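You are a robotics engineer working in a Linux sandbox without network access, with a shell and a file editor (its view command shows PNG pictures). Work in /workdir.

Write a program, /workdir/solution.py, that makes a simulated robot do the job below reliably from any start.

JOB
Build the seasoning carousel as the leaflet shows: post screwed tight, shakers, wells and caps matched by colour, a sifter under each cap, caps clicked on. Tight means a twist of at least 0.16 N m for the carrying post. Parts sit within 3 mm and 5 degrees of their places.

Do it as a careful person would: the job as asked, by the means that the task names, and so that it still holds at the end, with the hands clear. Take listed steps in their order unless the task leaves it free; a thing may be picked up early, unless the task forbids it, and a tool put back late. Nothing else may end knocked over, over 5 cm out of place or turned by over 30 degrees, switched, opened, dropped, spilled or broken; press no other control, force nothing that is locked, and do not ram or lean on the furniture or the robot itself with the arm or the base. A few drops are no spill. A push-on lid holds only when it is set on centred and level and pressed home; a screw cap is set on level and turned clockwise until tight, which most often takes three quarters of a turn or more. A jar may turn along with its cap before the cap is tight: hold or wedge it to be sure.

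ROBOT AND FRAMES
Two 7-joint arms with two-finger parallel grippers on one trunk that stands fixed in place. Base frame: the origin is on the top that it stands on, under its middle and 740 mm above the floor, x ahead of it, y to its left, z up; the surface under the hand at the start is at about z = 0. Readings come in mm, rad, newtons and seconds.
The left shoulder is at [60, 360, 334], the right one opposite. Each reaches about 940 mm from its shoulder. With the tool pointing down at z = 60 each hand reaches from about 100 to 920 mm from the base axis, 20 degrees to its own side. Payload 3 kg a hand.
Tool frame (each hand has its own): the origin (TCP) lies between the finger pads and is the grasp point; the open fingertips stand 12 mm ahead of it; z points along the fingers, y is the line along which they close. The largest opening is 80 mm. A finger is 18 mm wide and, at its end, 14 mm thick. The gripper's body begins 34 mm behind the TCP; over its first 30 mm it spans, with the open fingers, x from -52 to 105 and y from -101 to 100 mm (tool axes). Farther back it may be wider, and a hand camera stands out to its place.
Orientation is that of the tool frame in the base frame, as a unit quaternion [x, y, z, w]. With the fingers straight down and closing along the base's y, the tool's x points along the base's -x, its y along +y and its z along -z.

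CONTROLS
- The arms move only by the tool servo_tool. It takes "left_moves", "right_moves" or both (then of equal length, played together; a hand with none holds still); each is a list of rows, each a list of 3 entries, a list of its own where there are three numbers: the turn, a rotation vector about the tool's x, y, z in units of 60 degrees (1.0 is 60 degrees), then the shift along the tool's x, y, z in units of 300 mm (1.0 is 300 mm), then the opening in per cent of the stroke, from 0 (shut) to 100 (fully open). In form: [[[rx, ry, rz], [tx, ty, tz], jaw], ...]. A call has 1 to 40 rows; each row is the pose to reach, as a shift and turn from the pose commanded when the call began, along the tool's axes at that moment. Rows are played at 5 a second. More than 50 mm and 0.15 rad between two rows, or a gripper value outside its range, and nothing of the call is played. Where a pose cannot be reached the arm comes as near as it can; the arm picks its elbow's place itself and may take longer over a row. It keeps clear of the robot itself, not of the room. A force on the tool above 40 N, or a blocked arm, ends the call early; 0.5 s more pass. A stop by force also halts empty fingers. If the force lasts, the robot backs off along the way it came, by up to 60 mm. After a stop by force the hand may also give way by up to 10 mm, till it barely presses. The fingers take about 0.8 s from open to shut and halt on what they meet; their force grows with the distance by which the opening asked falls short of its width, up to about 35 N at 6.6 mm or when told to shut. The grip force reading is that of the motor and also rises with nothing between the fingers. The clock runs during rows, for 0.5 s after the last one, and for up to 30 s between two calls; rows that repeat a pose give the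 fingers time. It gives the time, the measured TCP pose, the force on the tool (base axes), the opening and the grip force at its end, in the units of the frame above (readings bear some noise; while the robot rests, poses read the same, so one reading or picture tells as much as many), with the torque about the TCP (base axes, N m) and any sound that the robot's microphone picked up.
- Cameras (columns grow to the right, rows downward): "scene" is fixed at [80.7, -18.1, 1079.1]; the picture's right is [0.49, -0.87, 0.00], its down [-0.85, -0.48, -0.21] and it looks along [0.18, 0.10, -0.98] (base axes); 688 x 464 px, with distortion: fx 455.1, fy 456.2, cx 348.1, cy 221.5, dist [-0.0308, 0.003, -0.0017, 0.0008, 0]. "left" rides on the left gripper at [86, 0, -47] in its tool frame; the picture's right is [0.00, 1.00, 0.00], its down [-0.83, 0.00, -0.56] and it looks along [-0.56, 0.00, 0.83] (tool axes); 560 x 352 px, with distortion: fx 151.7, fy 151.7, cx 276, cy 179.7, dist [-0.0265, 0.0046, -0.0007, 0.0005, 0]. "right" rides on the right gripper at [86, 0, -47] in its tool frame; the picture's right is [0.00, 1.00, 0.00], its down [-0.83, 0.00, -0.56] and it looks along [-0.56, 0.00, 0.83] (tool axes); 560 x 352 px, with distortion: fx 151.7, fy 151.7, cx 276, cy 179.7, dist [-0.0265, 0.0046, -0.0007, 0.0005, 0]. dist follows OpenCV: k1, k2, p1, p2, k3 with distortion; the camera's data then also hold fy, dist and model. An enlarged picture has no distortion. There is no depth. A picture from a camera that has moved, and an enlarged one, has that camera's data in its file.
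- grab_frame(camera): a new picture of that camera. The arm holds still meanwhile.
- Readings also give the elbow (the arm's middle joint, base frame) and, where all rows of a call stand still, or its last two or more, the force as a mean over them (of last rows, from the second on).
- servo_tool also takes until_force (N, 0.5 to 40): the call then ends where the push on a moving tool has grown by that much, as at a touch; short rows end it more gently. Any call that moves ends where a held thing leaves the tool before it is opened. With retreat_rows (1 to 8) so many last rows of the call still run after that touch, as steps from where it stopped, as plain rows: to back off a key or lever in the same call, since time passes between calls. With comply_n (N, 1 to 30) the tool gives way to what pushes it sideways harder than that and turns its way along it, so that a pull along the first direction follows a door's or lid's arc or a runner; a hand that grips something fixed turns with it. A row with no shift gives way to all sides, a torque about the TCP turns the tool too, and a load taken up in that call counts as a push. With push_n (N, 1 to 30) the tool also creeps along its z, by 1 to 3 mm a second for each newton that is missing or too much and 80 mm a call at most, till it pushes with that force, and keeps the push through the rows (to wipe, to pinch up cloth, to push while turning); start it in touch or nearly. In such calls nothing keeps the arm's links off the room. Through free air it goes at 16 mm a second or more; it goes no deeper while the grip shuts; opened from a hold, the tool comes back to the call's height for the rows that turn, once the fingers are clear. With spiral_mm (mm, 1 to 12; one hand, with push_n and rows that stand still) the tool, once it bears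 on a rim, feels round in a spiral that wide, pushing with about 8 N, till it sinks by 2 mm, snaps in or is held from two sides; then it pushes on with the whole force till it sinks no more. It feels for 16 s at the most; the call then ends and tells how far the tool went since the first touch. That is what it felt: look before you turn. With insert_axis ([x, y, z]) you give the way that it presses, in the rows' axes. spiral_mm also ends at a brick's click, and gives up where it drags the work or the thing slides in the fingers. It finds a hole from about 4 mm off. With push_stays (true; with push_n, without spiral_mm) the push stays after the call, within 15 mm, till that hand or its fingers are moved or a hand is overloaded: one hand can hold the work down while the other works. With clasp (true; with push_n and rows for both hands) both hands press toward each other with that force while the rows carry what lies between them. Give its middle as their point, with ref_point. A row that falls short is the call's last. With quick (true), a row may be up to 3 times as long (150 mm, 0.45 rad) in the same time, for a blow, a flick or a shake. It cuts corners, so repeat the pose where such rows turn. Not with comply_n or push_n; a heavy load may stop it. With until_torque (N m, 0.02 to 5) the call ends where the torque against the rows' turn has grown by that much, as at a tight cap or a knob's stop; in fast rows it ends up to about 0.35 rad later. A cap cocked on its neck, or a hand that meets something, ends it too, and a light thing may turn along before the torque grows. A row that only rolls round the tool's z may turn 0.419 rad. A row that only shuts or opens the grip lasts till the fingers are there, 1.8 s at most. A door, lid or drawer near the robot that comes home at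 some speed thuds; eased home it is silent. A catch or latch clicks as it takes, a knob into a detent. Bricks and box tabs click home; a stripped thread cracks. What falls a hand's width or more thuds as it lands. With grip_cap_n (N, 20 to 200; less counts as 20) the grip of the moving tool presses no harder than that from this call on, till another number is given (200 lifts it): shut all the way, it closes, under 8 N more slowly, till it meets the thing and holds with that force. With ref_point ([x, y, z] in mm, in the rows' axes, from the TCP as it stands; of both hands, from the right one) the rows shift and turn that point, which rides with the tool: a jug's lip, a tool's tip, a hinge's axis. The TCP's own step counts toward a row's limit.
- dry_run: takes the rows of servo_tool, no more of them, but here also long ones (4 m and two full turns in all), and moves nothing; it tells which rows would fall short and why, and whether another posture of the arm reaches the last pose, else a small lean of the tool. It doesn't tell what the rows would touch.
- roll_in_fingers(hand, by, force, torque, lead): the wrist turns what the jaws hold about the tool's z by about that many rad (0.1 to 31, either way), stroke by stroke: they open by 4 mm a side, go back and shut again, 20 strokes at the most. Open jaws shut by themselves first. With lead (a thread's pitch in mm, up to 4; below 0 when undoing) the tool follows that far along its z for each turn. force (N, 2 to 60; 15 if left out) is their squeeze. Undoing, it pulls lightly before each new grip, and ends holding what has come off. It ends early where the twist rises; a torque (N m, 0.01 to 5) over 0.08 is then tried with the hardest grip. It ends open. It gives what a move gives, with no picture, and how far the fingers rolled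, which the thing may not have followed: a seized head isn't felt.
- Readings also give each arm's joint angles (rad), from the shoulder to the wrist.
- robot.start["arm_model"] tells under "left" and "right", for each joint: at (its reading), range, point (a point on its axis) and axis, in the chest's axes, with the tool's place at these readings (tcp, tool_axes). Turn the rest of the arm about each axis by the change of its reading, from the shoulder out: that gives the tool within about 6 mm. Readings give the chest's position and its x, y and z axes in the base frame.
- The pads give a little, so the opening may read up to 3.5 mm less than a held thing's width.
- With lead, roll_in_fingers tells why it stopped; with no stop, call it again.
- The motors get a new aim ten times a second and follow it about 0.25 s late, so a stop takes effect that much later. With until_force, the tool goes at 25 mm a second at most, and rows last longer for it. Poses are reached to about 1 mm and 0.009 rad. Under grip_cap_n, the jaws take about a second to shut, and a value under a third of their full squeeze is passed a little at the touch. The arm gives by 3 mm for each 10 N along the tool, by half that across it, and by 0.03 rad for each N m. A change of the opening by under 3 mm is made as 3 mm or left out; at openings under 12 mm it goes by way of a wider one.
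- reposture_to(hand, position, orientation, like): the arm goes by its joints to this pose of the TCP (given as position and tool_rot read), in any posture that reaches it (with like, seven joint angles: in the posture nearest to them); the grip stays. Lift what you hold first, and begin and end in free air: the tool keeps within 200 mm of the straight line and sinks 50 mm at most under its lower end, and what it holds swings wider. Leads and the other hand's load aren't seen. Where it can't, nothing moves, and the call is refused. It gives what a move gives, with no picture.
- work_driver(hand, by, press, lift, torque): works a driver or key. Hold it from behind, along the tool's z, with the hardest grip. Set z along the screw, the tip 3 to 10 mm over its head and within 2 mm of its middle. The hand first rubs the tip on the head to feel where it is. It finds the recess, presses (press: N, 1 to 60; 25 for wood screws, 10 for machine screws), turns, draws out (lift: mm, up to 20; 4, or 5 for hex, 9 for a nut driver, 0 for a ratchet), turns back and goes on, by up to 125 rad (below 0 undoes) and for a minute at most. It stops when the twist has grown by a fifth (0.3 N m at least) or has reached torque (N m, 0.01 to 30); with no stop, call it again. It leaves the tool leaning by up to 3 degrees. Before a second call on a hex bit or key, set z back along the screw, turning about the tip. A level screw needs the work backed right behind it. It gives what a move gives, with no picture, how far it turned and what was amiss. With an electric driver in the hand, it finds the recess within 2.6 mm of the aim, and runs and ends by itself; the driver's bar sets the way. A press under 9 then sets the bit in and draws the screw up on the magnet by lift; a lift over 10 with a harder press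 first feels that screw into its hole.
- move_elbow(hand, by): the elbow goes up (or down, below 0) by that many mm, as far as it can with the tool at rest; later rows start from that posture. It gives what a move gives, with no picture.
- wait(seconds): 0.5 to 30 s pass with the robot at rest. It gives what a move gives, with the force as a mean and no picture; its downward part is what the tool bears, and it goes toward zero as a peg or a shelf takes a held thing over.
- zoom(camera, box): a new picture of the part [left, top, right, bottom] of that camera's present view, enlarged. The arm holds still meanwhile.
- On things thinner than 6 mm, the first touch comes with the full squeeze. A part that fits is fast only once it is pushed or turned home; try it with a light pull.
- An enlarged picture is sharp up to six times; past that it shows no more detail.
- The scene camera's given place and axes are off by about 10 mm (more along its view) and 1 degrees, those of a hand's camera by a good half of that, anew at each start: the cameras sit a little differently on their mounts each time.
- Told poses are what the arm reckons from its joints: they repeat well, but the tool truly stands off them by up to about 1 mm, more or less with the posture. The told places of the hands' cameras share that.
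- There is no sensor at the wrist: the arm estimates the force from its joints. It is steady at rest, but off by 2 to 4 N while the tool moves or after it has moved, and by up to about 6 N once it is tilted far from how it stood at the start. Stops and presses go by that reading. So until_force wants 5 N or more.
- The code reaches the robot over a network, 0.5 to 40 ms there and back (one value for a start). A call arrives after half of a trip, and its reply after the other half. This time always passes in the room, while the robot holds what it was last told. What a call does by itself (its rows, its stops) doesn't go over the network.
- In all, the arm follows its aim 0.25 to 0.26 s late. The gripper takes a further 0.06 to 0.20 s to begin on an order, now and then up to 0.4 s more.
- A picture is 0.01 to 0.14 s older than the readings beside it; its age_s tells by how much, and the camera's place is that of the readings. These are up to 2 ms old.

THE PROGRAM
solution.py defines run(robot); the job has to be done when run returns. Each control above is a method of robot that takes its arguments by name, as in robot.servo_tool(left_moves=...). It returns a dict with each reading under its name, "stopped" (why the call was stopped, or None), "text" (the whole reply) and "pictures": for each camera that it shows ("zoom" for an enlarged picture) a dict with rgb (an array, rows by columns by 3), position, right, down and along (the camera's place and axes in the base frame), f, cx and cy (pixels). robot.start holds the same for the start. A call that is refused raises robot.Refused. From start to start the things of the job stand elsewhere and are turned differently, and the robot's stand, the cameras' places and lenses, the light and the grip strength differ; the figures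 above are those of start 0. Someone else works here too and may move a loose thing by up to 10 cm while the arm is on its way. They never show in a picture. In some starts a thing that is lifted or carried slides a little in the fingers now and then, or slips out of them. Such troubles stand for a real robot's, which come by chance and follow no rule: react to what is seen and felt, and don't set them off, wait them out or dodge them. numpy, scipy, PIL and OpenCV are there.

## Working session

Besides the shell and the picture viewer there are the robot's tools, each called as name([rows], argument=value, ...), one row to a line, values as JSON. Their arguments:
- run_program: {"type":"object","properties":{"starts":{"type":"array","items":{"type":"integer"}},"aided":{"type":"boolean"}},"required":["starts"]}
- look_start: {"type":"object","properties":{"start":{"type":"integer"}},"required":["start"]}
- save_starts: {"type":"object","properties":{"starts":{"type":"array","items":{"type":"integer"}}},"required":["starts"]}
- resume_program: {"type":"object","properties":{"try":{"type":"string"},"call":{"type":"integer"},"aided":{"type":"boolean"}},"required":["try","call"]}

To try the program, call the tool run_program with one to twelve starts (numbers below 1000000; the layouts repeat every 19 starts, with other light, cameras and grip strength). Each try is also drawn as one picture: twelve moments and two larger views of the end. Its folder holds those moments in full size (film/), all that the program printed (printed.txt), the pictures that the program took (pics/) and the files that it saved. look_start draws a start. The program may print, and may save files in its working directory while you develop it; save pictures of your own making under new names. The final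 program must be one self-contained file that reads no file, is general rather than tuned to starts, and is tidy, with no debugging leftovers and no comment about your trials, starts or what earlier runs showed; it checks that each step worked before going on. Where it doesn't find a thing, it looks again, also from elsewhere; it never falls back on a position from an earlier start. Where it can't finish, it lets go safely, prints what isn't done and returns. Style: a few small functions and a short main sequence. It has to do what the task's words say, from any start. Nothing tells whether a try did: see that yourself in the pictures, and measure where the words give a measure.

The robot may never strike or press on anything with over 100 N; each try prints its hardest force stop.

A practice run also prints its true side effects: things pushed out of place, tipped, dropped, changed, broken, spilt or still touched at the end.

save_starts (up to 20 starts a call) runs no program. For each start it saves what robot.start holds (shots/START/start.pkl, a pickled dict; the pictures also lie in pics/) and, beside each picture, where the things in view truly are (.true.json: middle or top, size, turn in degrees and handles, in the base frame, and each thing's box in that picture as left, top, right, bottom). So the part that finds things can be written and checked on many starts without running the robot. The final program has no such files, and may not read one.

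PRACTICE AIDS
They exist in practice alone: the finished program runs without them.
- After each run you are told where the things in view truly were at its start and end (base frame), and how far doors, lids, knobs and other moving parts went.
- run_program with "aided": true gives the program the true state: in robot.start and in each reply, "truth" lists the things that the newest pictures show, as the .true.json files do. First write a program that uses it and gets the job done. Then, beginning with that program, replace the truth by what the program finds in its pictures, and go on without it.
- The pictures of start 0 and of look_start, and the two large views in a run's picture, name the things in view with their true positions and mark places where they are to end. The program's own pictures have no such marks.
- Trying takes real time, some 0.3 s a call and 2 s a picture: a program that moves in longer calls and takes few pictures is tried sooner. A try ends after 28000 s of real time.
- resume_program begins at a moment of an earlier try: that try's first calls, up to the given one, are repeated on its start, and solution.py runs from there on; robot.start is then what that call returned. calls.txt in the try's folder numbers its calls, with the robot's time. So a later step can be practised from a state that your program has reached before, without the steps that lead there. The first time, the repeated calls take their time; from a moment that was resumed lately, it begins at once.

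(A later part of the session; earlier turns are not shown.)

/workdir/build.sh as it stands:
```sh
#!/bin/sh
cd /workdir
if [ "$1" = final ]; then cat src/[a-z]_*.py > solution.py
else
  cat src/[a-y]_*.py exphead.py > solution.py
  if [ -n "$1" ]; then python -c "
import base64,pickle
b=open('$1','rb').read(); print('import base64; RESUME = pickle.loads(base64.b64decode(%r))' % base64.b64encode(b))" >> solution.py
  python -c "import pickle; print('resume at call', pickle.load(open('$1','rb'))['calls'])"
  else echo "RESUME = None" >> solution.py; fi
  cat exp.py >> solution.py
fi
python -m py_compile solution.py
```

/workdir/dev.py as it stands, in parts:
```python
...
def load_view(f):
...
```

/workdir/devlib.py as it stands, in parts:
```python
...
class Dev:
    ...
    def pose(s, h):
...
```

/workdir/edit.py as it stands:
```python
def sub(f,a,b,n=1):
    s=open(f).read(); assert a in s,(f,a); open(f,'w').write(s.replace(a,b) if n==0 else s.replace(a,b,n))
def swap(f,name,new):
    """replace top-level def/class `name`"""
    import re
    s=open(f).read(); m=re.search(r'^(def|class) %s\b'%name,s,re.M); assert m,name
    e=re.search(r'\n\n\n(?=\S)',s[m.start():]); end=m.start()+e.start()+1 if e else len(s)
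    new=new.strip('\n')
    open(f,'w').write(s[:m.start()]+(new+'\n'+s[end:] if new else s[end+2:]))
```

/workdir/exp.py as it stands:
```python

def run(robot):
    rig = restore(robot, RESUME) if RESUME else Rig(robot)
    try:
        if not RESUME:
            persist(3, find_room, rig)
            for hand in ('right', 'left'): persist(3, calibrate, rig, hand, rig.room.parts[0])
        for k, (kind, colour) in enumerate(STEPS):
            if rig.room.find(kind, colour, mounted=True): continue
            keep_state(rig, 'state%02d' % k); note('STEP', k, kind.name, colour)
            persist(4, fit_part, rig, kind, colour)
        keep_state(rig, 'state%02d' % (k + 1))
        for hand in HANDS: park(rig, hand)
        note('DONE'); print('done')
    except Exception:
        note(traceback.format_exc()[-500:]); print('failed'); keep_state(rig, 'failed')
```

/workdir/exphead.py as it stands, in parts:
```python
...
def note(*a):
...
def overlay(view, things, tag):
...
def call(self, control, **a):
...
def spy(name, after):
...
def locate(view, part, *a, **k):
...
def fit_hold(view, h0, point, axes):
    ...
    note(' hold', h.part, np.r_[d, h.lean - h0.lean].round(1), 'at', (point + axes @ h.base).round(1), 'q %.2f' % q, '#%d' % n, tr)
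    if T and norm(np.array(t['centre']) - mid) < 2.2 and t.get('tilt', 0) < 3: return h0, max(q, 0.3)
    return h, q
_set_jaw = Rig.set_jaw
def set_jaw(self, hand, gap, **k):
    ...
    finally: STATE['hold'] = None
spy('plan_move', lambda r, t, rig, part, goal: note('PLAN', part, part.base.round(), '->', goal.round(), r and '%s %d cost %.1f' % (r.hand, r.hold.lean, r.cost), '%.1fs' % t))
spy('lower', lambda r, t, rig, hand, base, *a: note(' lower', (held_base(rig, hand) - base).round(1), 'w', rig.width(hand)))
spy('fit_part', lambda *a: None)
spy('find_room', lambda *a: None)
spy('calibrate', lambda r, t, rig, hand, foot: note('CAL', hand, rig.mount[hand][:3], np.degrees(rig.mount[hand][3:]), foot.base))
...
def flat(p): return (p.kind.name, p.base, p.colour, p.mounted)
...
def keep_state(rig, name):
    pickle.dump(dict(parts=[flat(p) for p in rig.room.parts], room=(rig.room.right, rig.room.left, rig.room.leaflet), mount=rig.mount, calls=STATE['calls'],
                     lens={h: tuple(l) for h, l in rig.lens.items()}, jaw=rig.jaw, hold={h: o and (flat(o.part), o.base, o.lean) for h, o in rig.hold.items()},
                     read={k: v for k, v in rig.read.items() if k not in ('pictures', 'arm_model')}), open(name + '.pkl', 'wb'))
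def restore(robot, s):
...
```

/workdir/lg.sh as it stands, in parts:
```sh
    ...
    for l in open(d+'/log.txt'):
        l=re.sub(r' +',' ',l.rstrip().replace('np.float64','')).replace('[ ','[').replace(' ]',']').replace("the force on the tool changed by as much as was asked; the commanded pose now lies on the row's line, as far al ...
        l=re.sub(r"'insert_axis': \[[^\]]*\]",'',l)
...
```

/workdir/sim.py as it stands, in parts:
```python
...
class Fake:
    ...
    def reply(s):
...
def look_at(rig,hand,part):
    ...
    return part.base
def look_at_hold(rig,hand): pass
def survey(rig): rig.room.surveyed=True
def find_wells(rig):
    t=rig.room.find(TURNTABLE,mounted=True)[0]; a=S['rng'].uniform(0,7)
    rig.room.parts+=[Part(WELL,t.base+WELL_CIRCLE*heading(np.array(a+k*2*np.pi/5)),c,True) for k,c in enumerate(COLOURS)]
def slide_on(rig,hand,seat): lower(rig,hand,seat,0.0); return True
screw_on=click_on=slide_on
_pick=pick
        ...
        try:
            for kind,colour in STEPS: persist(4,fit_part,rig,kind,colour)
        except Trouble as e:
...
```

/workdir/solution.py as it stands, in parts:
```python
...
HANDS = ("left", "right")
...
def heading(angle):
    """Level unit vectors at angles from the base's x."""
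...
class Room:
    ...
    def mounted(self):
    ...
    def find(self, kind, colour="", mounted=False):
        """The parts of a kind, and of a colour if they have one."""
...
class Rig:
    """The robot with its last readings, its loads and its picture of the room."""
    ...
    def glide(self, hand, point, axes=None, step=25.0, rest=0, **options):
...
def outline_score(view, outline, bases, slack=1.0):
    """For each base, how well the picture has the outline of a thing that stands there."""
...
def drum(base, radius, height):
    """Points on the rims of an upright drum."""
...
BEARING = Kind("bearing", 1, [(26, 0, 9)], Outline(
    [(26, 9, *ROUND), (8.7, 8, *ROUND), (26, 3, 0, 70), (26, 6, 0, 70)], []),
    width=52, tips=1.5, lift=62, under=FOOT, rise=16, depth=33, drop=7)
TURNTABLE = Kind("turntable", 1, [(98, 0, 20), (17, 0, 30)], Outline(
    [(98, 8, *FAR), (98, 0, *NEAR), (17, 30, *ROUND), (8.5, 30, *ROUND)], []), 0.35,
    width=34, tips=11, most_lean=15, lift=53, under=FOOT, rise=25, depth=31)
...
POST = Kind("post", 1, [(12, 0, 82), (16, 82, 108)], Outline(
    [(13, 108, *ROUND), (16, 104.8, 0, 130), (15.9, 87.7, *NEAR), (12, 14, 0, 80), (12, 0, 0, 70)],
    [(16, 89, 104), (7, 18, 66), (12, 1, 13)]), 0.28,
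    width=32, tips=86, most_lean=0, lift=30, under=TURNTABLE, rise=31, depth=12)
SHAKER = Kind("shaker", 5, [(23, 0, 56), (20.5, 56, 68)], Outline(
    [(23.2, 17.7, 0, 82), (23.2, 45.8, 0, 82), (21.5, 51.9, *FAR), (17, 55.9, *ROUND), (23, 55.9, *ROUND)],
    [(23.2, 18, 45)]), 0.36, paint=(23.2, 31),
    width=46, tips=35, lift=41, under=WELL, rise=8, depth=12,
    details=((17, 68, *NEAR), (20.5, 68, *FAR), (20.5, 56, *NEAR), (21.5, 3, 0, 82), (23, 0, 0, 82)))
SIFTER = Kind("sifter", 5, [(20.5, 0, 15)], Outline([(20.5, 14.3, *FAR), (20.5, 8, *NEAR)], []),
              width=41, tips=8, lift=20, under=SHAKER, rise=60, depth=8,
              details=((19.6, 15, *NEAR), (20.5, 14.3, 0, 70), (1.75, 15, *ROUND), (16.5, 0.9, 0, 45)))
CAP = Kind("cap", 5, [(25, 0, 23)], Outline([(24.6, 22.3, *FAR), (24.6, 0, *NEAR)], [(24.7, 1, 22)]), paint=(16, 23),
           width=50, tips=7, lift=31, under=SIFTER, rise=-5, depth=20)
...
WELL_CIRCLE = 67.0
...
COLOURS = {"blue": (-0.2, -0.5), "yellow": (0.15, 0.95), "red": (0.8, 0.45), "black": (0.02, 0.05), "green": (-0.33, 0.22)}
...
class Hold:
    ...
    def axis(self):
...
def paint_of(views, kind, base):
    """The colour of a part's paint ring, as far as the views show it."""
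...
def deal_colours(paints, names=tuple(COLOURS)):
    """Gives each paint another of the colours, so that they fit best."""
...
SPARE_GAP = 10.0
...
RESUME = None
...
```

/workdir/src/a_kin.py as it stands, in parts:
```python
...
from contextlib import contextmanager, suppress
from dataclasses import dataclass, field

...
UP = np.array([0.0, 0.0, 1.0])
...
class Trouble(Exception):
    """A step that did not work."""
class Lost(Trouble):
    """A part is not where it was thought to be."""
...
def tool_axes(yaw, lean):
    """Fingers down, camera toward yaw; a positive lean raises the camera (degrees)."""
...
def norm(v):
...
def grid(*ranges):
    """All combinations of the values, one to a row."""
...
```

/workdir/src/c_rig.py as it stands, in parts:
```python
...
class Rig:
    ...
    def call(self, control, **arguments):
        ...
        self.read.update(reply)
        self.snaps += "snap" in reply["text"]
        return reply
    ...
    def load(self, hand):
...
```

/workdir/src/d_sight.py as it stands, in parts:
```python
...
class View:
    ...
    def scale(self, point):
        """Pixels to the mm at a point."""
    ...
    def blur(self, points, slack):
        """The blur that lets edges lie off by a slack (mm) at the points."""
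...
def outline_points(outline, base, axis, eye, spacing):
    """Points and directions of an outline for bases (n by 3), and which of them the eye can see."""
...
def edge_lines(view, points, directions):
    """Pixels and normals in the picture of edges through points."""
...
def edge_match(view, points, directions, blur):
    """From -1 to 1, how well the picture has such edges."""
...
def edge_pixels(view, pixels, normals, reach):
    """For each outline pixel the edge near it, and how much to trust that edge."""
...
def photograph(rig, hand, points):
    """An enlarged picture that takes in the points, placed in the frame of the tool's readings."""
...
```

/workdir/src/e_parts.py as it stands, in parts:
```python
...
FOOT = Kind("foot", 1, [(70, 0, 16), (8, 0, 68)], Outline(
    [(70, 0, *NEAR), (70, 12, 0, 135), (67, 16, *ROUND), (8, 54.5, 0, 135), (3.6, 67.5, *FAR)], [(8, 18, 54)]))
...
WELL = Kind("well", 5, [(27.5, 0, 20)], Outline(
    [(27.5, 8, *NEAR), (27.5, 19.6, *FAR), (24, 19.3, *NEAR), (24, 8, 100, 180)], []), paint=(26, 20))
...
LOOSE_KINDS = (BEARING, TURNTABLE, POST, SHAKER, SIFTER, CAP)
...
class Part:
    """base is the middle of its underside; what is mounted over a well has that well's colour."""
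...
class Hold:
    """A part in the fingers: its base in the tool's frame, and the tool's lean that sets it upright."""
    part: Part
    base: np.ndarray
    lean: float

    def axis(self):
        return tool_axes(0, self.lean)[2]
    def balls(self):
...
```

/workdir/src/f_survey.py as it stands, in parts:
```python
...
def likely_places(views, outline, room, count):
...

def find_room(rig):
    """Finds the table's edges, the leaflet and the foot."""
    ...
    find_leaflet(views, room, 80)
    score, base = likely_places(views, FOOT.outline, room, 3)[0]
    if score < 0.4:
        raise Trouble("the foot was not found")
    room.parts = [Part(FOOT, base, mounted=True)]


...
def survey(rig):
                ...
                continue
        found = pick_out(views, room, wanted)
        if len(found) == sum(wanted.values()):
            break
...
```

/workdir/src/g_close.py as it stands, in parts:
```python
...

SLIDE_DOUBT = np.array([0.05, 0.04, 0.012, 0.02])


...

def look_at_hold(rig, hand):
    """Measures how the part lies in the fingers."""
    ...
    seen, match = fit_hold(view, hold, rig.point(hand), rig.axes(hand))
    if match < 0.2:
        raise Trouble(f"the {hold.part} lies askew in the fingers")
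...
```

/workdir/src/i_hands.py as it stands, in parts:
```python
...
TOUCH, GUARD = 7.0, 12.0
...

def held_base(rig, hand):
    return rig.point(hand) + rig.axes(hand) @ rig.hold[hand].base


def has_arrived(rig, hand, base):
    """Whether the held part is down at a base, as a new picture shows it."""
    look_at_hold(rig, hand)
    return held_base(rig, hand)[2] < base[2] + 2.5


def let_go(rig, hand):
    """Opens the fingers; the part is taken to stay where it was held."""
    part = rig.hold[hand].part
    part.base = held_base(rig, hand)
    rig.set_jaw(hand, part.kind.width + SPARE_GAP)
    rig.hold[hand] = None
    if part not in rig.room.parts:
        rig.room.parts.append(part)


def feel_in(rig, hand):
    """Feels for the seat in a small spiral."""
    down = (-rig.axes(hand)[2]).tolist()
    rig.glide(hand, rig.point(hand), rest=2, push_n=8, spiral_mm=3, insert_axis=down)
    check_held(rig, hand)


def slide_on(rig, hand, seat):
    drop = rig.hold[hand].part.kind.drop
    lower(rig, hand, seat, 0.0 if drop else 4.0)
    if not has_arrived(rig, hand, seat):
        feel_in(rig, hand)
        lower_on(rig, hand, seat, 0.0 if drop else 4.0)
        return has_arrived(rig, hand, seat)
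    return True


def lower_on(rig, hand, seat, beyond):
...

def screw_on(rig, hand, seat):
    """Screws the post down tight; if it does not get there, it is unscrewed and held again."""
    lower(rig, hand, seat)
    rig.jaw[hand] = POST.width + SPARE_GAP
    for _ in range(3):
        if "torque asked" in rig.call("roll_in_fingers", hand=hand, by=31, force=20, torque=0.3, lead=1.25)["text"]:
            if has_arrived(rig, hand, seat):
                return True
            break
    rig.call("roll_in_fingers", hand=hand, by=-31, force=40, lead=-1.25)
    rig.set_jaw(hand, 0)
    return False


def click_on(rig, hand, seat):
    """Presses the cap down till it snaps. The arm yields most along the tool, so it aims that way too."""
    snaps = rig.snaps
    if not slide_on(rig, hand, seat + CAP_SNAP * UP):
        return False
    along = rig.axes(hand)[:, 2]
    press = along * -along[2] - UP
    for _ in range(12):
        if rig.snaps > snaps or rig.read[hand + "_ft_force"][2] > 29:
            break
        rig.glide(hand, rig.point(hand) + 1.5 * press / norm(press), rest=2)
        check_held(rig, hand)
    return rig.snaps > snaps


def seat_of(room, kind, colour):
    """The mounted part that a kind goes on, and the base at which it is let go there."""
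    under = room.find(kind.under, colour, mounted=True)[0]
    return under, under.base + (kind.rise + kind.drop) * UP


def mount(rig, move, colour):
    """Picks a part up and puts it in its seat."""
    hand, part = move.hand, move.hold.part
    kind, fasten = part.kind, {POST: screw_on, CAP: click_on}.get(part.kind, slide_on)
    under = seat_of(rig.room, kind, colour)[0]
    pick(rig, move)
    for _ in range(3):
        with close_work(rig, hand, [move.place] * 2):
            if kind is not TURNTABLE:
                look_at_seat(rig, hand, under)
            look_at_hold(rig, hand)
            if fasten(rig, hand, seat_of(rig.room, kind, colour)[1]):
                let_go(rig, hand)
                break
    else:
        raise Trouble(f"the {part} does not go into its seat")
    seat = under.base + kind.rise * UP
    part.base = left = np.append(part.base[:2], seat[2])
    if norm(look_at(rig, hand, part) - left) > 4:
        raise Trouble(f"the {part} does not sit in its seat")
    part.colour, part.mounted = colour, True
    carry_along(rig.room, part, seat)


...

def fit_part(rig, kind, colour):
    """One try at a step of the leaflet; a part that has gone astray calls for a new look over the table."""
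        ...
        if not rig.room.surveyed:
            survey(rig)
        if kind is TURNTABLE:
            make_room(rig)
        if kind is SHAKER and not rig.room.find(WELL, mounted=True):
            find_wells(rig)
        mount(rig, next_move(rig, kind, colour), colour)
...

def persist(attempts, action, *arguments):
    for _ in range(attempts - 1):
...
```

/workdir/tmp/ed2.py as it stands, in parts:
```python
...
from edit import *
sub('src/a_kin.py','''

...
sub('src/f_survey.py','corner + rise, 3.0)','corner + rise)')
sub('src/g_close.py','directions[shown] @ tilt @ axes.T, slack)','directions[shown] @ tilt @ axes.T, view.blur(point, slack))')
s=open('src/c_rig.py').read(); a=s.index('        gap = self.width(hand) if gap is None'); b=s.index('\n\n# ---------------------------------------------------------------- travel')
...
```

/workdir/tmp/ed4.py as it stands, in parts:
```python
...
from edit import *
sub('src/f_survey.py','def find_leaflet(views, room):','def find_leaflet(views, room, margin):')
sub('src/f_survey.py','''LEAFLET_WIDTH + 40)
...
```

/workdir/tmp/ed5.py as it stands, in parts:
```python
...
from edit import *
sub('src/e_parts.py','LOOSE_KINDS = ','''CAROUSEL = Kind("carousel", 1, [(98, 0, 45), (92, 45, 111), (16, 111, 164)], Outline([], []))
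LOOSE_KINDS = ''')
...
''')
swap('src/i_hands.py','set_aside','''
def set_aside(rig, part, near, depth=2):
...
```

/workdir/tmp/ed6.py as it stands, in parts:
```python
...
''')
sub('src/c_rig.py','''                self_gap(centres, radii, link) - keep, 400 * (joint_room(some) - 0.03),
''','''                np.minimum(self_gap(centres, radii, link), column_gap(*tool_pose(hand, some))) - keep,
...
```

View /workdir/runs/027_start10/film.png

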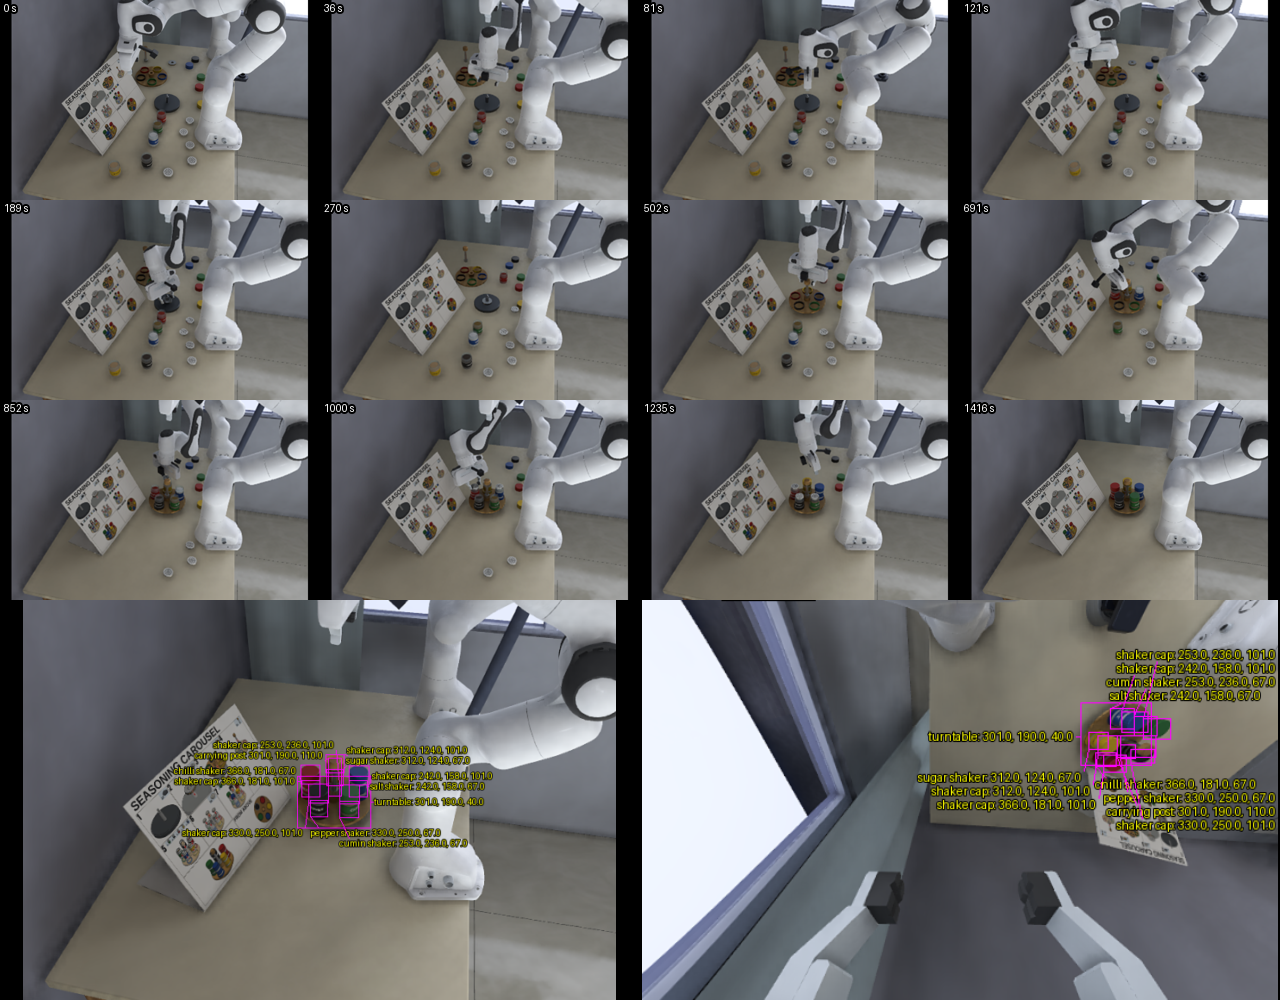

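```bash
cd /workdir && grep -l "left the tool" runs/*/log.txt runs/*/printed.txt 2>/dev/null; grep -h "left the tool" runs/*/log.txt | cut -c1-260; cat tmp/holdset.py; cat tmp/t5.py | head -40; cat ovm.sh; du -sh runs; df -h /workdir | tail -1
```

```text
runs/020_start2/log.txt
 324   665     servo_tool left {} [380.5 -60.4  92.3] F [ 1.3 -0.7 -0.5] T [ 0.14  0.06 -0.34] w 23.5 stopped in row 1 (left hand): the held thing left the tool; the commanded pose is now the measured one
import re,glob,pickle,sys
from dev import *
KINDS={k.name:k for k in (FOOT,WELL)+LOOSE_KINDS}
def holdset(pattern):
    out=[]
    for d in sorted(glob.glob('runs/'+pattern)):
        start=int(d.split('start')[1]); plan=None; nth=0
        for l in open(d+'/log.txt'):
            m=re.search(r'PLAN (.*?) \[.*-> \[(.*?)\] (left|right) (-?\d+)',l)
            if m: plan=(m.group(1).split()[-1],float(m.group(2).split()[2])>0,m.group(3),int(m.group(4))); nth=0
            m=re.search(r' hold (.*?) \[.*#(\d+)',l)
            if m:
                f=glob.glob(d+'/ov/%03d_*.pkl'%int(m.group(2)))[0]
                v,_=load_view(f); kind=KINDS[m.group(1).split()[-1]]
                assert kind.name==plan[0]
                h=planned_hold(Part(kind,np.zeros(3)),plan[3],plan[1])
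                p,a=tool_of(v,plan[2],start%19)
                out.append(dict(tag='%s#%s'%(d[5:].replace('_start','s'),m.group(2)),view=v,hold=h,point=p,axes=a,nth=nth)); nth+=1
    return out
def show(e,h=None,k=1,txt=''):
    h=h or e['hold']
    im=draw(e['view'],[(h.part.kind.close_outline,e['point']+e['axes']@h.base,e['axes']@h.axis())],k=k)
    cv2.putText(im,'%s %s %d n%d %s'%(e['tag'],h.part.kind.name,e['hold'].lean,e['nth'],txt),(4,14),0,.5,(0,255,255)); return im
import sys; sys.path[:0]=['.','tmp']
from t3 import *
for pert in [(0,0,0),(0,5,0),(3,0,0),(0,0,6)]:
    out=[]
    for kind in LOOSE_KINDS:
        R=[(fit_hold(e['view'],perturb(e['hold'],*pert),e['point'],e['axes']),e['hold']) for e in S if e['hold'].part.kind is kind]
        E=np.array([err(r[0],h) for r,h in R])
        a=np.abs(E); out.append('%s %s/%s q%.2f'%(kind.name[:3],' '.join('%.1f'%x for x in np.median(a,0)[[0,2,3]]),' '.join('%.1f'%x for x in a.max(0)[[0,2,3]]),min(r[1] for r,h in R)))
    print(pert,' | '.join(out))
#!/bin/sh
# ovm.sh run first last [cols] [scale]
python - "$@" <<'P'
import sys,glob,os
from mont import mont
r=glob.glob('runs/%s*'%sys.argv[1])[0]; a=sys.argv[2]
if ',' in a: ks=[int(x) for x in a.split(',') if x]; rest=sys.argv[3:]
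else: ks=range(int(a),int(sys.argv[3])+1); rest=sys.argv[4:]
fs=[f for f in sorted(glob.glob(r+'/ov/*.jpg')) if int(os.path.basename(f)[:3]) in ks]
mont(fs,'tmp/m.png',int(rest[0]) if rest else 3,float(rest[1]) if len(rest)>1 else 1.0)
P
1.9G	runs
/dev/vda        252G  3.6G   78G   5% /
```

```bash
cd /workdir && cat dev.py | head -40; cat > tmp/pairs.py <<'E'
import sys; sys.path[:0]=['.','tmp']
import re,glob,pickle
from dev import *
KINDS={k.name:k for k in (FOOT,WELL)+LOOSE_KINDS}
def pairs(*runs):
    for d in sorted(sum([glob.glob('runs/%s*'%r) for r in runs],[])):
        isref=False; ref=None
        for l in open(d+'/log.txt'):
            if l.split()[2:3]==['ref']: isref=True; continue
            m=re.search(r' hold (.*?) \[.*#(\d+)(.*)',l)
            if not m: continue
            n=int(m.group(2)); v,_=load_view(glob.glob(d+'/ov/%03d_*.pkl'%n)[0]); part,base,lean,point,axes,tr=pickle.load(open(d+'/ov/%03d.hold'%n,'rb'))
            e=dict(tag='%s#%d'%(d[5:].replace('_start','s'),n),view=v,hold=Hold(Part(KINDS[part[0]],*part[1:]),base,lean),point=point,axes=axes,tr=tr)
            if isref: ref=e; isref=False
            elif ref: yield ref,e
E
```

```text
import pickle, glob, json, sys, time
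for f in sorted(glob.glob('/workdir/src/[a-z]_*.py')):
    exec(compile(open(f).read(), f, 'exec'))
from mont import mont
np.set_printoptions(precision=2, suppress=True, linewidth=200)
def draw(view, things, gamma=0.6, k=2):
    im = (255*(view.picture['rgb'][...,::-1]/255.)**gamma).astype(np.uint8)
    im = cv2.resize(im,None,fx=k,fy=k,interpolation=cv2.INTER_CUBIC)
    for t in things:
        p,n,s = outline_pixels(view,*t)
        for u in p[s]:
            if np.abs(u).max()<3000: cv2.circle(im,(int(((u[0]+.5)*k-.5)*16),int(((u[1]+.5)*k-.5)*16)),14,(255,0,255),-1,cv2.LINE_AA,4)
    return im
def side_plane(view, base, half, z0, z1, k=8, gamma=0.6, axis=None):
    axis = UP if axis is None else axis
    e = view.eye - base; e = e - (e @ axis) * axis; e /= norm(e); b = np.cross(axis, e)
    u, z = np.meshgrid(np.arange(-half, half, 1 / k), np.arange(z1, z0, -1 / k))
    px = view.pixels(base + u[..., None] * b + z[..., None] * axis).astype(np.float32)
    im = cv2.remap(view.picture['rgb'][..., ::-1].copy(), px, None, cv2.INTER_CUBIC)
    im = (255 * (im / 255.) ** gamma).astype(np.uint8)
    for zz in range(int(z0), int(z1) + 1):
        y = int(round((z1 - zz) * k)); n = 14 if zz % 5 == 0 else 5
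        for x in (0, int(half * k)): cv2.line(im, (x, y), (x + n, y), (0, 255, 255), 1)
        if zz % 10 == 0: cv2.putText(im, str(zz), (16, y + 4), 0, .4, (0, 255, 255))
    for uu in range(-int(half), int(half) + 1):
        x = int(round((uu + half) * k)); cv2.line(im, (x, 0), (x, 14 if uu % 5 == 0 else 5), (0, 255, 255), 1)
        if uu % 10 == 0: cv2.putText(im, str(uu), (x - 8, 28), 0, .4, (0, 255, 255))
    return im
def top_plane(view, base, half, k=8, gamma=0.6):
    u, w = np.meshgrid(np.arange(-half, half, 1 / k), np.arange(half, -half, -1 / k))
    px = view.pixels(base + np.stack([u, w, 0 * u], -1)).astype(np.float32)
    im = cv2.remap(view.picture['rgb'][..., ::-1].copy(), px, None, cv2.INTER_CUBIC)
    im = (255 * (im / 255.) ** gamma).astype(np.uint8)
    for uu in range(-int(half), int(half) + 1):
        x = int(round((uu + half) * k)); y = int(half * k); n = 8 if uu % 5 == 0 else 3
        cv2.line(im, (x, y - n), (x, y), (0, 255, 255), 1); cv2.line(im, (y - n, x), (y, x), (0, 255, 255), 1)
        if uu % 10 == 0: cv2.putText(im, str(uu), (x - 8, y - 12), 0, .4, (0, 255, 255))
    return im
def grid_(c, half, step):
    g = np.arange(-half, half + .1, step); return c + np.stack(np.meshgrid(g, g, [0]), -1).reshape(-1, 3)
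```

```bash
cd /workdir && cp -r src tmp/src_027 && cat > tmp/ed.py <<'E'
import sys; sys.path[:0]=['.']
from edit import *
G,E_='src/g_close.py','src/e_parts.py'
sub(E_,'''    """A part in the fingers: its base in the tool's frame, and the tool's lean that sets it upright."""
    part: Part
    base: np.ndarray
    lean: float
''','''    """A part in the fingers: its base in the tool's frame, and the tool's lean that sets it upright."""
    part: Part
    base: np.ndarray
    lean: float
    marks: tuple = None  # points and directions of the part's edges, from its base
''')
swap(G,'fit_hold','''
def mark_edges(view, hold, point, axes):
    """The hold with those edges of its part that the picture shows, just where it shows them."""
    base, upright = point + axes @ hold.base, tool_axes(0, hold.lean) @ axes.T
    points, directions, shown = outline_points(hold.part.kind.close_outline, base[None], upright[2], view.eye, 2.5)
    points, directions = points[shown], directions[shown]
    pixels, normals = edge_lines(view, points, directions)
    edges, _ = edge_pixels(view, pixels, normals, 1.6 * view.scale(point))
    points = points + (edges - pixels) / view.scale(points)[:, None] @ view.axes[:2]
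    clear = edge_match(view, points, directions, view.blur(point, 0.5)) > 0.5
    if clear.mean() < 0.25:
        raise Lost(f"the {hold.part} is not seen between the fingers")
    return replace(hold, marks=((points[clear] - base) @ upright.T, directions[clear] @ upright.T))


def fit_hold(view, hold, point, axes):
    """How a part lies now in the fingers of a tool at a pose, and how well its marked edges fit there."""
    def slid(slides):
        upright = tool_axes(0, hold.lean + slides[:, 3])
        return hold.base + (pivot + slides[:, :3]) @ tool_axes(0, hold.lean) - pivot @ upright, upright

    def best(slides, slack):
        bases, upright = slid(slides)
        points, directions = (mark @ upright @ axes.T for mark in hold.marks)
        match = edge_match(view, point + bases[:, None] @ axes.T + points, directions, view.blur(point, slack)).mean(1)
        k = (match - norm(slides * SLIDE_DOUBT)).argmax()
        return slides[k], match[k]

    pivot = (hold.part.kind.tips + 8) * UP
    fine = grid(np.arange(-1.5, 1.6, 0.5), [-0.5, 0, 0.5], np.arange(-1.5, 1.6, 0.5), np.arange(-3, 3.1))
    rough, _ = best(grid(np.arange(-6, 6.1, 1.5), [0], np.arange(-15, 9.1, 1.5), np.arange(-15, 15.1, 3)), 1.0)
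    slide, match = best(rough + fine, 0.5)
    staying = best(fine / 2, 0.5)[1]
    if match < staying + SLIDE_PROOF:
        return hold, staying
    return replace(hold, base=slid(slide[None])[0][0], lean=hold.lean + slide[3]), match
''')
swap(G,'look_at_hold','''
def hold_picture(rig, hand):
    """A picture of the held part, with its hold and the tool's pose."""
    hold, point, axes = rig.hold[hand], rig.point(hand), rig.axes(hand)
    corners = (hold.balls()[:, None, :3] + 20 * np.r_[np.eye(3), -np.eye(3)]).reshape(-1, 3)
    return photograph(rig, hand, point + corners @ axes.T), hold, point, axes


def look_at_hold(rig, hand):
    """Measures whether the part has slid in the fingers since it was taken."""
    hold, match = fit_hold(*hold_picture(rig, hand))
    if match < 0.3:
        raise Trouble(f"the {hold.part} lies askew in the fingers")
    rig.hold[hand] = hold
''')
sub(G,'SLIDE_DOUBT = np.array([0.05, 0.04, 0.012, 0.02])\n','SLIDE_DOUBT = np.array([0.03, 0.04, 0.01, 0.01])\nSLIDE_PROOF = 0.12\n')
sub('src/a_kin.py','import dataclass, field','import dataclass, field, replace')
E
python tmp/ed.py; cat > tmp/t13.py <<'E'
import sys; sys.path[:0]=['.','tmp']
from pairs import *
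import dev, collections
def A(e,h=None): return e['view'],h or e['hold'],e['point'],e['axes']
def perturb(h,dx,dz,dl):
    pv=(h.part.kind.tips+8)*UP; return replace(h,base=h.base+(pv+[dx,0,dz])@tool_axes(0,h.lean)-pv@tool_axes(0,h.lean+dl),lean=h.lean+dl)
def err(h,g):
    pv=(h.part.kind.tips+8)*UP; return np.r_[tool_axes(0,g.lean)@(h.base+pv@tool_axes(0,h.lean)-g.base-pv@tool_axes(0,g.lean)),h.lean-g.lean]
R=collections.defaultdict(list); t=time.time(); last=None
for ref,e in pairs(*sys.argv[1:]):
    k=e['hold'].part.kind.name
    if ref is not last:
        try: h=mark_edges(*A(ref))
        except Trouble as x: print(ref['tag'],x); h=None
        last=ref
    if not h: continue
    g,q=fit_hold(*A(e,h))
    if g is not h or q<0.45: print(e['tag'],k,h.lean,len(h.marks[0]),'q %.2f'%q,err(g,h),e['tr'])
    row=[q,len(h.marks[0])]
    for p in [(0,4,0),(2.5,0,0),(0,0,6),(1,8,-4)]:
        g,q=fit_hold(*A(e,perturb(h,*p))); x=np.abs(err(g,h)); row.append((x[0]<1.3 and x[2]<2.2 and x[3]<3.1))
    R[k].append(row)
for k,v in R.items(): v=np.array(v,float); print(k,len(v),'q',np.percentile(v[:,0],[0,10,50]),'marks',v[:,1].min(),'recovered',v[:,2:].mean(0))
print(time.time()-t)
E
timeout 550 python tmp/t13.py 021 024 027
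```

```text
021s3#49 shaker -15 193 q 0.44 [0. 0. 0. 0.] TRUE (-0.3 -0.4 0.1) tilt 0
021s3#56 shaker -15 229 q 0.44 [0. 0. 0. 0.] TRUE (0.9 -0.2 0.7) tilt 0
024s2#37 shaker -15 208 q 0.42 [0. 0. 0. 0.] TRUE (0.9 0.6 0.8) tilt 0
024s2#139 cap 45 46 q 0.84 [0. 0. 3. 3.] TRUE (0.5 0.6 3.4) tilt 2
024s2#140 cap 45 46 q 0.81 [-1.   0.5  2.5 -1. ] TRUE (79.3 -26.7 -8.7) tilt 2
024s2#141 cap 45 46 q 0.81 [-0.5  0.   3.   3. ] TRUE (73.1 -29.7 1.7) tilt 2
024s2#143 cap 45 46 q 0.80 [-1.   0.5  2.5  1. ] TRUE (0.1 -0.1 1.2) tilt 1
024s2#144 cap 45 46 q 0.82 [0.  0.  3.5 3. ] TRUE (80.3 -27.4 -8.9) tilt 2
024s2#145 cap 45 46 q 0.81 [0. 0. 3. 3.] TRUE (73.7 -31.1 1.7) tilt 2
024s2#147 cap 45 46 q 0.84 [0. 0. 4. 2.] TRUE (1.7 0.2 0.8) tilt 1
024s2#148 cap 45 46 q 0.80 [-1.  0.  3.  1.] TRUE (1.6 -0.4 1.1) tilt 1
027s5#32 shaker -15 206 q 0.43 [0. 0. 0. 0.] TRUE (-0.1 -0.5 1.3) tilt 1
027s5#53 shaker -15 229 q 0.42 [0. 0. 0. 0.] TRUE (1.6 0.7 0.3) tilt 0
027s5#102 sifter 15 90 q 0.33 [0. 0. 0. 0.] TRUE (-0.6 0.4 0.0) tilt 0
bearing 24 q [0.59 0.61 0.79] marks 72.0 recovered [1.   0.58 0.04 0.75]
shaker 96 q [0.42 0.48 0.64] marks 162.0 recovered [0.92 0.25 0.77 0.82]
turntable 25 q [0.55 0.65 0.75] marks 95.0 recovered [1.   0.84 1.   1.  ]
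post 18 q [0.71 0.71 0.78] marks 103.0 recovered [1.   0.06 0.94 0.89]
cap 66 q [0.63 0.78 0.86] marks 46.0 recovered [0.7  0.26 0.09 0.68]
sifter 58 q [0.33 0.69 0.85] marks 24.0 recovered [0.84 0.71 0.29 0.81]
95.88041615486145
```

```bash
cd /workdir && awk '$1>=457 && $1<=525' runs/027_start5/log.txt | sed 's/  */ /g; s/np.float64//g' | cut -c1-420; sed -n '484,494p' runs/027_start5/calls.txt | tr '\n' ';'; ./ovm.sh 027_start5 85,86,87,88,89,102 3 0.6
```

```text
 457 783 PLAN sifter [128. 449. 0.] -> [320. 252. 93.] None 0.2s
 457 783 PLAN sifter [128. 449. 0.] -> [340. -4. 0.] left 57 cost 11.6 0.7s
 461 788 loc sifter [128.8 448.6 0.1] d [ 0.8 -0.4 0.1] q 0.85 #83
 464 793 loc sifter [128.9 448.5 0.1] d [ 0.1 -0.1 0.1] q 0.91 #84
 468 797 ref
 468 797 hold sifter [0. 0. 0. 0.] at [129.4 448.1 0.1] q 0.91 #85 TRUE (1.8 -0.2 0.4) tilt 0
 476 808 hold sifter [ 1. 0. -3. 0.] at [297.2 -46.6 58. ] q 0.86 #86 TRUE (1.3 0.5 0.5) tilt 0
 478 816 lower [ 0. -0.6 -0. ] w 38.9
 483 821 loc sifter [340.6 -3.7 -0.1] d [ 0.6 0.8 -0.1] q 0.89 #87
 483 821 PLAN sifter [341. -4. -0.] -> [320. 252. 93.] right 0 cost 1.8 5.0s
 490 837 loc sifter [341.1 -4.1 -0.1] d [ 0.5 -0.4 -0.1] q 0.90 #88
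 493 842 !! locate sifter [341.06 -4.13 -0. ] q 0.03 #89
 494 844 !! fit_part the sifter is not where it was
 512 866 SURVEY -424.0 788.0 [561.68 184.03 0.04 460. ] [('yellow cap', 163, 160), ('green cap', 184, -114), ('red cap', 215, 57), ('blue cap', 109, -141), ('black cap', 243, -215), ('sifter', 250, -53), ('sifter', 264, 636)] 19s
 512 866 PLAN sifter [250. -53. 0.] -> [320. 252. 93.] left 30 cost 2.0 4.8s
 517 881 loc sifter [252.3 -50.7 0. ] d [2.3 2.3 0. ] q 0.96 #90
 520 885 loc sifter [252.7 -50.7 0. ] d [0.4 0. 0. ] q 0.92 #91
 524 889 ref
 524 889 hold sifter [0. 0. 0. 0.] at [252.4 -50.7 0.2] q 0.81 #92 TRUE (0.3 -0.7 0.3) tilt 0
484 828.0 s reposture_to;485 830.1 s reposture_to;486 832.5 s reposture_to;487 833.9 s reposture_to;488 836.1 s reposture_to;489 837.1 s wait;490 837.1 s zoom;491 841.0 s servo_tool;492 842.0 s wait;493 842.0 s zoom;494 843.6 s servo_tool;
```

View /workdir/tmp/m.png

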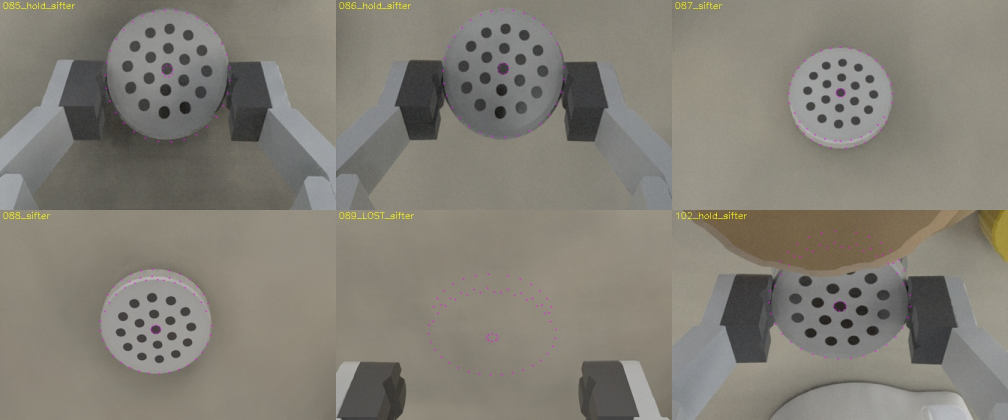

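```bash
cd /workdir && cat > tmp/ed.py <<'E'
import sys; sys.path[:0]=['.']
from edit import *
G,F,I='src/g_close.py','src/f_survey.py','src/i_hands.py'
sub(G,'if match < 0.3:','if match < 0.2:')
swap(G,'find_wells','''
def look_from_above(rig, part):
    """Measures a part's place on the carousel from well above it, and gives the picture."""
    hand = "left" if part.base[1] < 0 else "right"
    look_from(rig, hand, part.base, 300, [22, 10, 34])
    view = photograph(rig, hand, drum(part.base, part.kind.radius + 20, part.kind.height))
    locate(view, part)
    return view


def find_wells(rig):
    """Finds the five wells of the mounted turntable and their colours."""
    table = rig.room.find(TURNTABLE, mounted=True)[0]
    view = look_from_above(rig, table)
    rings = table.base + WELL_CIRCLE * heading(np.radians(np.arange(360)))
    score = outline_score(view, WELL.outline, rings).reshape(5, 72).mean(0)
    if score.max() < 0.4:
        raise Trouble("the wells were not found")
    bases = rings[score.argmax()::72]
    colours = deal_colours([paint_of([view], WELL, base) for base in bases])
    rig.room.parts += [Part(WELL, base, colour, True) for base, colour in zip(bases, colours)]


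def search_seat(rig, kind, colour):
    """A part that is not on the table may have fallen into its seat."""
    for under in rig.room.find(kind.under, colour, mounted=True):
        part = Part(kind, under.base + kind.rise * UP, colour if kind.paint else "")
        with suppress(Lost):
            look_from_above(rig, part)
            rig.room.parts.append(part)
''')
sub(F,'''    score, base = likely_places(views, FOOT.outline, room, 3)[0]
    if score < 0.4:
        raise Trouble("the foot was not found")
    room.parts = [Part(FOOT, base, mounted=True)]
''','''    room.parts = [Part(FOOT, foot_place(views, room), mounted=True)]
''')
sub(F,'''def find_room(rig):''','''def foot_place(views, room):
    score, base = likely_places(views, FOOT.outline, room, 3)[0]
    if score < 0.4:
        raise Trouble("the foot was not found")
    return base


def follow_foot(views, room):
    """While the foot shows, it is seen whether someone has moved it."""
    if not room.find(TURNTABLE, mounted=True):
        shift = foot_place(views, room) - room.find(FOOT, mounted=True)[0].base
        for part in room.mounted() if norm(shift) > 10 else []:
            part.base = part.base + shift


def find_room(rig):''')
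sub(F,'''        found = pick_out(views, room, wanted)
''','''        follow_foot(views, room)
        found = pick_out(views, room, wanted)
''')
sub(I,'''        rig.hold[hand] = hold
        if not holds(rig, hand):
            let_go(rig, hand)
            raise Lost(f"the fingers missed the {part}")
''','''        rig.hold[hand] = hold
        try:
            check_held(rig, hand)
            rig.hold[hand] = mark_edges(*hold_picture(rig, hand))
        except Trouble:
            let_go(rig, hand)
            raise
''')
swap(I,'lower','''
def held_base(rig, hand):
    return rig.point(hand) + rig.axes(hand) @ rig.hold[hand].base


def lower(rig, hand, base, beyond=4.0):
    """Takes the held part down to a base, and so far beyond, till it touches."""
    axes, grip, over = way_in(rig, hand, rig.hold[hand], base)
    approach(rig, hand, over, axes)
    rig.glide(hand, grip - beyond * UP, axes, 2.0, until_force=TOUCH)
    check_held(rig, hand)


def feel_in(rig, hand, base, beyond):
    """Feels for the seat in a small spiral, and goes on down to a base."""
    rig.glide(hand, rig.point(hand), rest=2, push_n=8, spiral_mm=3, insert_axis=(-rig.axes(hand)[2]).tolist())
    rest = held_base(rig, hand)[2] - base[2]
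    if rest > 1:
        rig.glide(hand, rig.point(hand) - (rest + beyond) * UP, step=2.0, until_force=TOUCH)
    check_held(rig, hand)


def is_down(rig, hand, base):
    return held_base(rig, hand)[2] < base[2] + 2.5
''')
s=open(I).read()
a=s.index('def held_base',s.index('def is_down')); b=s.index('def let_go')
s=s[:a]+'''def has_arrived(rig, hand, base):
    """Whether the held part is down at a base, as a new picture shows it."""
    look_at_hold(rig, hand)
    return is_down(rig, hand, base)


'''+s[b:]
a=s.index('def feel_in',s.index('def let_go')); b=s.index('def screw_on')
s=s[:a]+'''def slide_on(rig, hand, seat):
    beyond = 0.0 if rig.hold[hand].part.kind.drop else 4.0
    lower(rig, hand, seat, beyond)
    if has_arrived(rig, hand, seat):
        return True
    feel_in(rig, hand, seat, beyond)
    return has_arrived(rig, hand, seat)


'''+s[b:]
open(I,'w').write(s)
swap(I,'screw_on','''
def screw_on(rig, hand, seat):
    """Screws the post down tight; if it does not get there, it is unscrewed and held again."""
    lower(rig, hand, seat)
    rig.jaw[hand] = POST.width + SPARE_GAP
    for _ in range(3):
        if "torque asked" in rig.call("roll_in_fingers", hand=hand, by=31, force=20, torque=0.3, lead=1.25)["text"]:
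            with suppress(Trouble):
                if has_arrived(rig, hand, seat):
                    return True
            break
    rig.call("roll_in_fingers", hand=hand, by=-31, force=40, lead=-1.25)
    rig.set_jaw(hand, 0)
    return False
''')
swap(I,'click_on','''
def click_on(rig, hand, seat):
    """Presses the cap down till it snaps. The arm yields most along the tool, so it aims that way too."""
    snaps, rim = rig.snaps, seat + CAP_SNAP * UP
    lower(rig, hand, rim)
    if not is_down(rig, hand, rim):
        feel_in(rig, hand, rim, 4.0)
    along = rig.axes(hand)[:, 2]
    press = along * -along[2] - UP
    for _ in range(12):
        if rig.snaps > snaps or not is_down(rig, hand, rim) or rig.read[hand + "_ft_force"][2] > 29:
            break
        rig.glide(hand, rig.point(hand) + 1.5 * press / norm(press), rest=2)
        check_held(rig, hand)
    return rig.snaps > snaps


FASTENINGS = {POST: screw_on, CAP: click_on}
''')
swap(I,'mount','''
def mount(rig, move, colour):
    """Picks a part up and puts it in its seat. What is not fastened there is looked at once it is let go."""
    hand, part, kind = move.hand, move.hold.part, move.hold.part.kind
    under = seat_of(rig.room, kind, colour)[0]
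    pick(rig, move)
    for _ in range(3):
        with close_work(rig, hand, [move.place] * 2):
            if kind is not TURNTABLE:
                look_at_seat(rig, hand, under)
            look_at_hold(rig, hand)
            if FASTENINGS.get(kind, slide_on)(rig, hand, seat_of(rig.room, kind, colour)[1]):
                let_go(rig, hand)
                break
    else:
        raise Trouble(f"the {part} does not go into its seat")
    seat = under.base + kind.rise * UP
    part.base = left = np.append(part.base[:2], seat[2])
    if kind not in FASTENINGS and norm(look_at(rig, hand, part) - left) > 4:
        raise Trouble(f"the {part} does not sit in its seat")
    part.colour, part.mounted = colour, True
    carry_along(rig.room, part, seat)
''')
sub(I,'''            survey(rig)
''','''            survey(rig)
            if sum(part.kind is kind for part in rig.room.parts) < kind.count:
                search_seat(rig, kind, colour)
''')
s=open(I).read(); a=s.index('def fit_part'); tail=s[a:]; open(I,'w').write(s[:a].rstrip('\n')+'\n')
open('src/j_steps.py','w').write('''

# ---------------------------------------------------------------- the job

STEPS = [(BEARING, ""), (TURNTABLE, ""), (POST, "")] + list(itertools.product((SHAKER, SIFTER, CAP), COLOURS))


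def persist(attempts, action, *arguments):
    for _ in range(attempts - 1):
        with suppress(Trouble):
            return action(*arguments)
    return action(*arguments)


def get_ready(rig):
    find_room(rig)
    for hand in ("right", "left"):
        persist(2, calibrate, rig, hand, rig.room.parts[0])


'''+tail[:tail.index('def persist')]+'''def stand_clear(rig):
    for action, hand in itertools.product((free_hand, park), HANDS):
        with suppress(Trouble):
            persist(3, action, rig, hand)
''')
open('src/z_main.py','w').write('''

def run(robot):
    rig, steps = Rig(robot), list(STEPS)
    try:
        persist(3, get_ready, rig)
        while steps:
            persist(7, fit_part, rig, *steps[0])
            del steps[0]
        print("The carousel is built.")
    except Trouble as trouble:
        print(f"Stopped: {trouble}. Not fitted:", ", ".join(f"{colour} {kind.name}".strip() for kind, colour in steps))
    finally:
        stand_clear(rig)
''')
# dev harness
X='exphead.py'
s=open(X).read(); a=s.index('_set_jaw = Rig.set_jaw'); b=s.index("spy('plan_move'")
s=s[:a]+'''_mark = mark_edges
def mark_edges(view, h, point, axes):
    n = overlay(view, [(h.part.kind.close_outline, point + axes @ h.base, axes @ h.axis())], 'ref ' + str(h.part))
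    pickle.dump((flat(h.part), h.base, h.lean, point, axes, ''), open('ov/%03d.hold' % n, 'wb'))
    r = _mark(view, h, point, axes); note('ref', h.part, len(r.marks[0]), '#%d' % n); return r
'''+s[b:]
s=s.replace("    if T and norm(np.array(t['centre']) - mid) < 2.2 and t.get('tilt', 0) < 3: return h0, max(q, 0.3)\n","")
s=s.replace("(flat(o.part), o.base, o.lean)","(flat(o.part), o.base, o.lean, o.marks)").replace("spy('find_room', lambda *a: None)","spy('get_ready', lambda *a: None)\nspy('free_hand', lambda *a: None)")
open(X,'w').write(s)
open('exp.py','w').write('''
def run(robot):
    rig = restore(robot, RESUME) if RESUME else Rig(robot)
    try:
        if not RESUME: persist(3, get_ready, rig)
        for k, (kind, colour) in enumerate(STEPS):
            if rig.room.find(kind, colour, mounted=True): continue
            keep_state(rig, 'state%02d' % k); note('STEP', k, kind.name, colour)
            persist(7, fit_part, rig, kind, colour)
        keep_state(rig, 'state%02d' % (k + 1))
        note('DONE'); print('done')
    except Exception:
        note(traceback.format_exc()[-500:]); print('failed'); keep_state(rig, 'failed')
    stand_clear(rig)
''')
sub('sim.py','def look_at_hold(rig,hand): pass\n','def look_at_hold(rig,hand): pass\ndef hold_picture(rig,hand): return rig.hold[hand],\ndef mark_edges(h): return h\n')
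sub('sim.py','screw_on=click_on=slide_on','FASTENINGS={}')
sub('sim.py','persist(4,','persist(7,')
E
python tmp/ed.py && cp exp.py exp_full.py && cat src/j_steps.py && ./build.sh final && python -m pyflakes solution.py 2>&1 | head; ./build.sh; timeout 300 python sim.py 2 3 | cut -c1-400
```

```text
# ---------------------------------------------------------------- the job

STEPS = [(BEARING, ""), (TURNTABLE, ""), (POST, "")] + list(itertools.product((SHAKER, SIFTER, CAP), COLOURS))


def persist(attempts, action, *arguments):
    for _ in range(attempts - 1):
        with suppress(Trouble):
            return action(*arguments)
    return action(*arguments)


def get_ready(rig):
    find_room(rig)
    for hand in ("right", "left"):
        persist(2, calibrate, rig, hand, rig.room.parts[0])


def fit_part(rig, kind, colour):
    """One try at a step of the leaflet; a part that has gone astray calls for a new look over the table."""
    try:
        for hand in HANDS:
            free_hand(rig, hand)
        if not rig.room.surveyed:
            survey(rig)
            if sum(part.kind is kind for part in rig.room.parts) < kind.count:
                search_seat(rig, kind, colour)
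        if kind is TURNTABLE:
            make_room(rig)
        if kind is SHAKER and not rig.room.find(WELL, mounted=True):
            find_wells(rig)
        mount(rig, next_move(rig, kind, colour), colour)
    except Lost:
        rig.room.surveyed = False
        raise


def stand_clear(rig):
    for action, hand in itertools.product((free_hand, park), HANDS):
        with suppress(Trouble):
            persist(3, action, rig, hand)
python3.13: No module named pyflakes
3 ok 359 calls 107s sif3.4 sif3.8 sif11.2 | aside sifter [211 341]>[ 320 -184]; MOVED sifter [190. 356.]; MOVED sifter [269. 327.]; MOVED blue shaker [423. 367.]; !! no clear way for the right arm; MOVED sifter [326. 512.]; aside sifter [133 557]>[360  -4]
```

```bash
cd /workdir && python - <<'E'
from edit import *
sub('src/c_rig.py','''self.snaps += "snap" in reply["text"]''','''self.snaps += any(line.startswith("heard") and "snap" in line for line in reply["text"].splitlines())''')
sub('src/f_survey.py','''        follow_foot(views, room)
''','''        with suppress(Trouble):
            follow_foot(views, room)
''')
E
grep -o "| heard: snap\|  heard: snap\|[0-9] heard: snap" runs/024_start2/log.txt | sort | uniq -c; ./build.sh
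```

```text
      1 1 heard: snap
      2 3 heard: snap
      1 9 heard: snap
      1 | heard: snap
```

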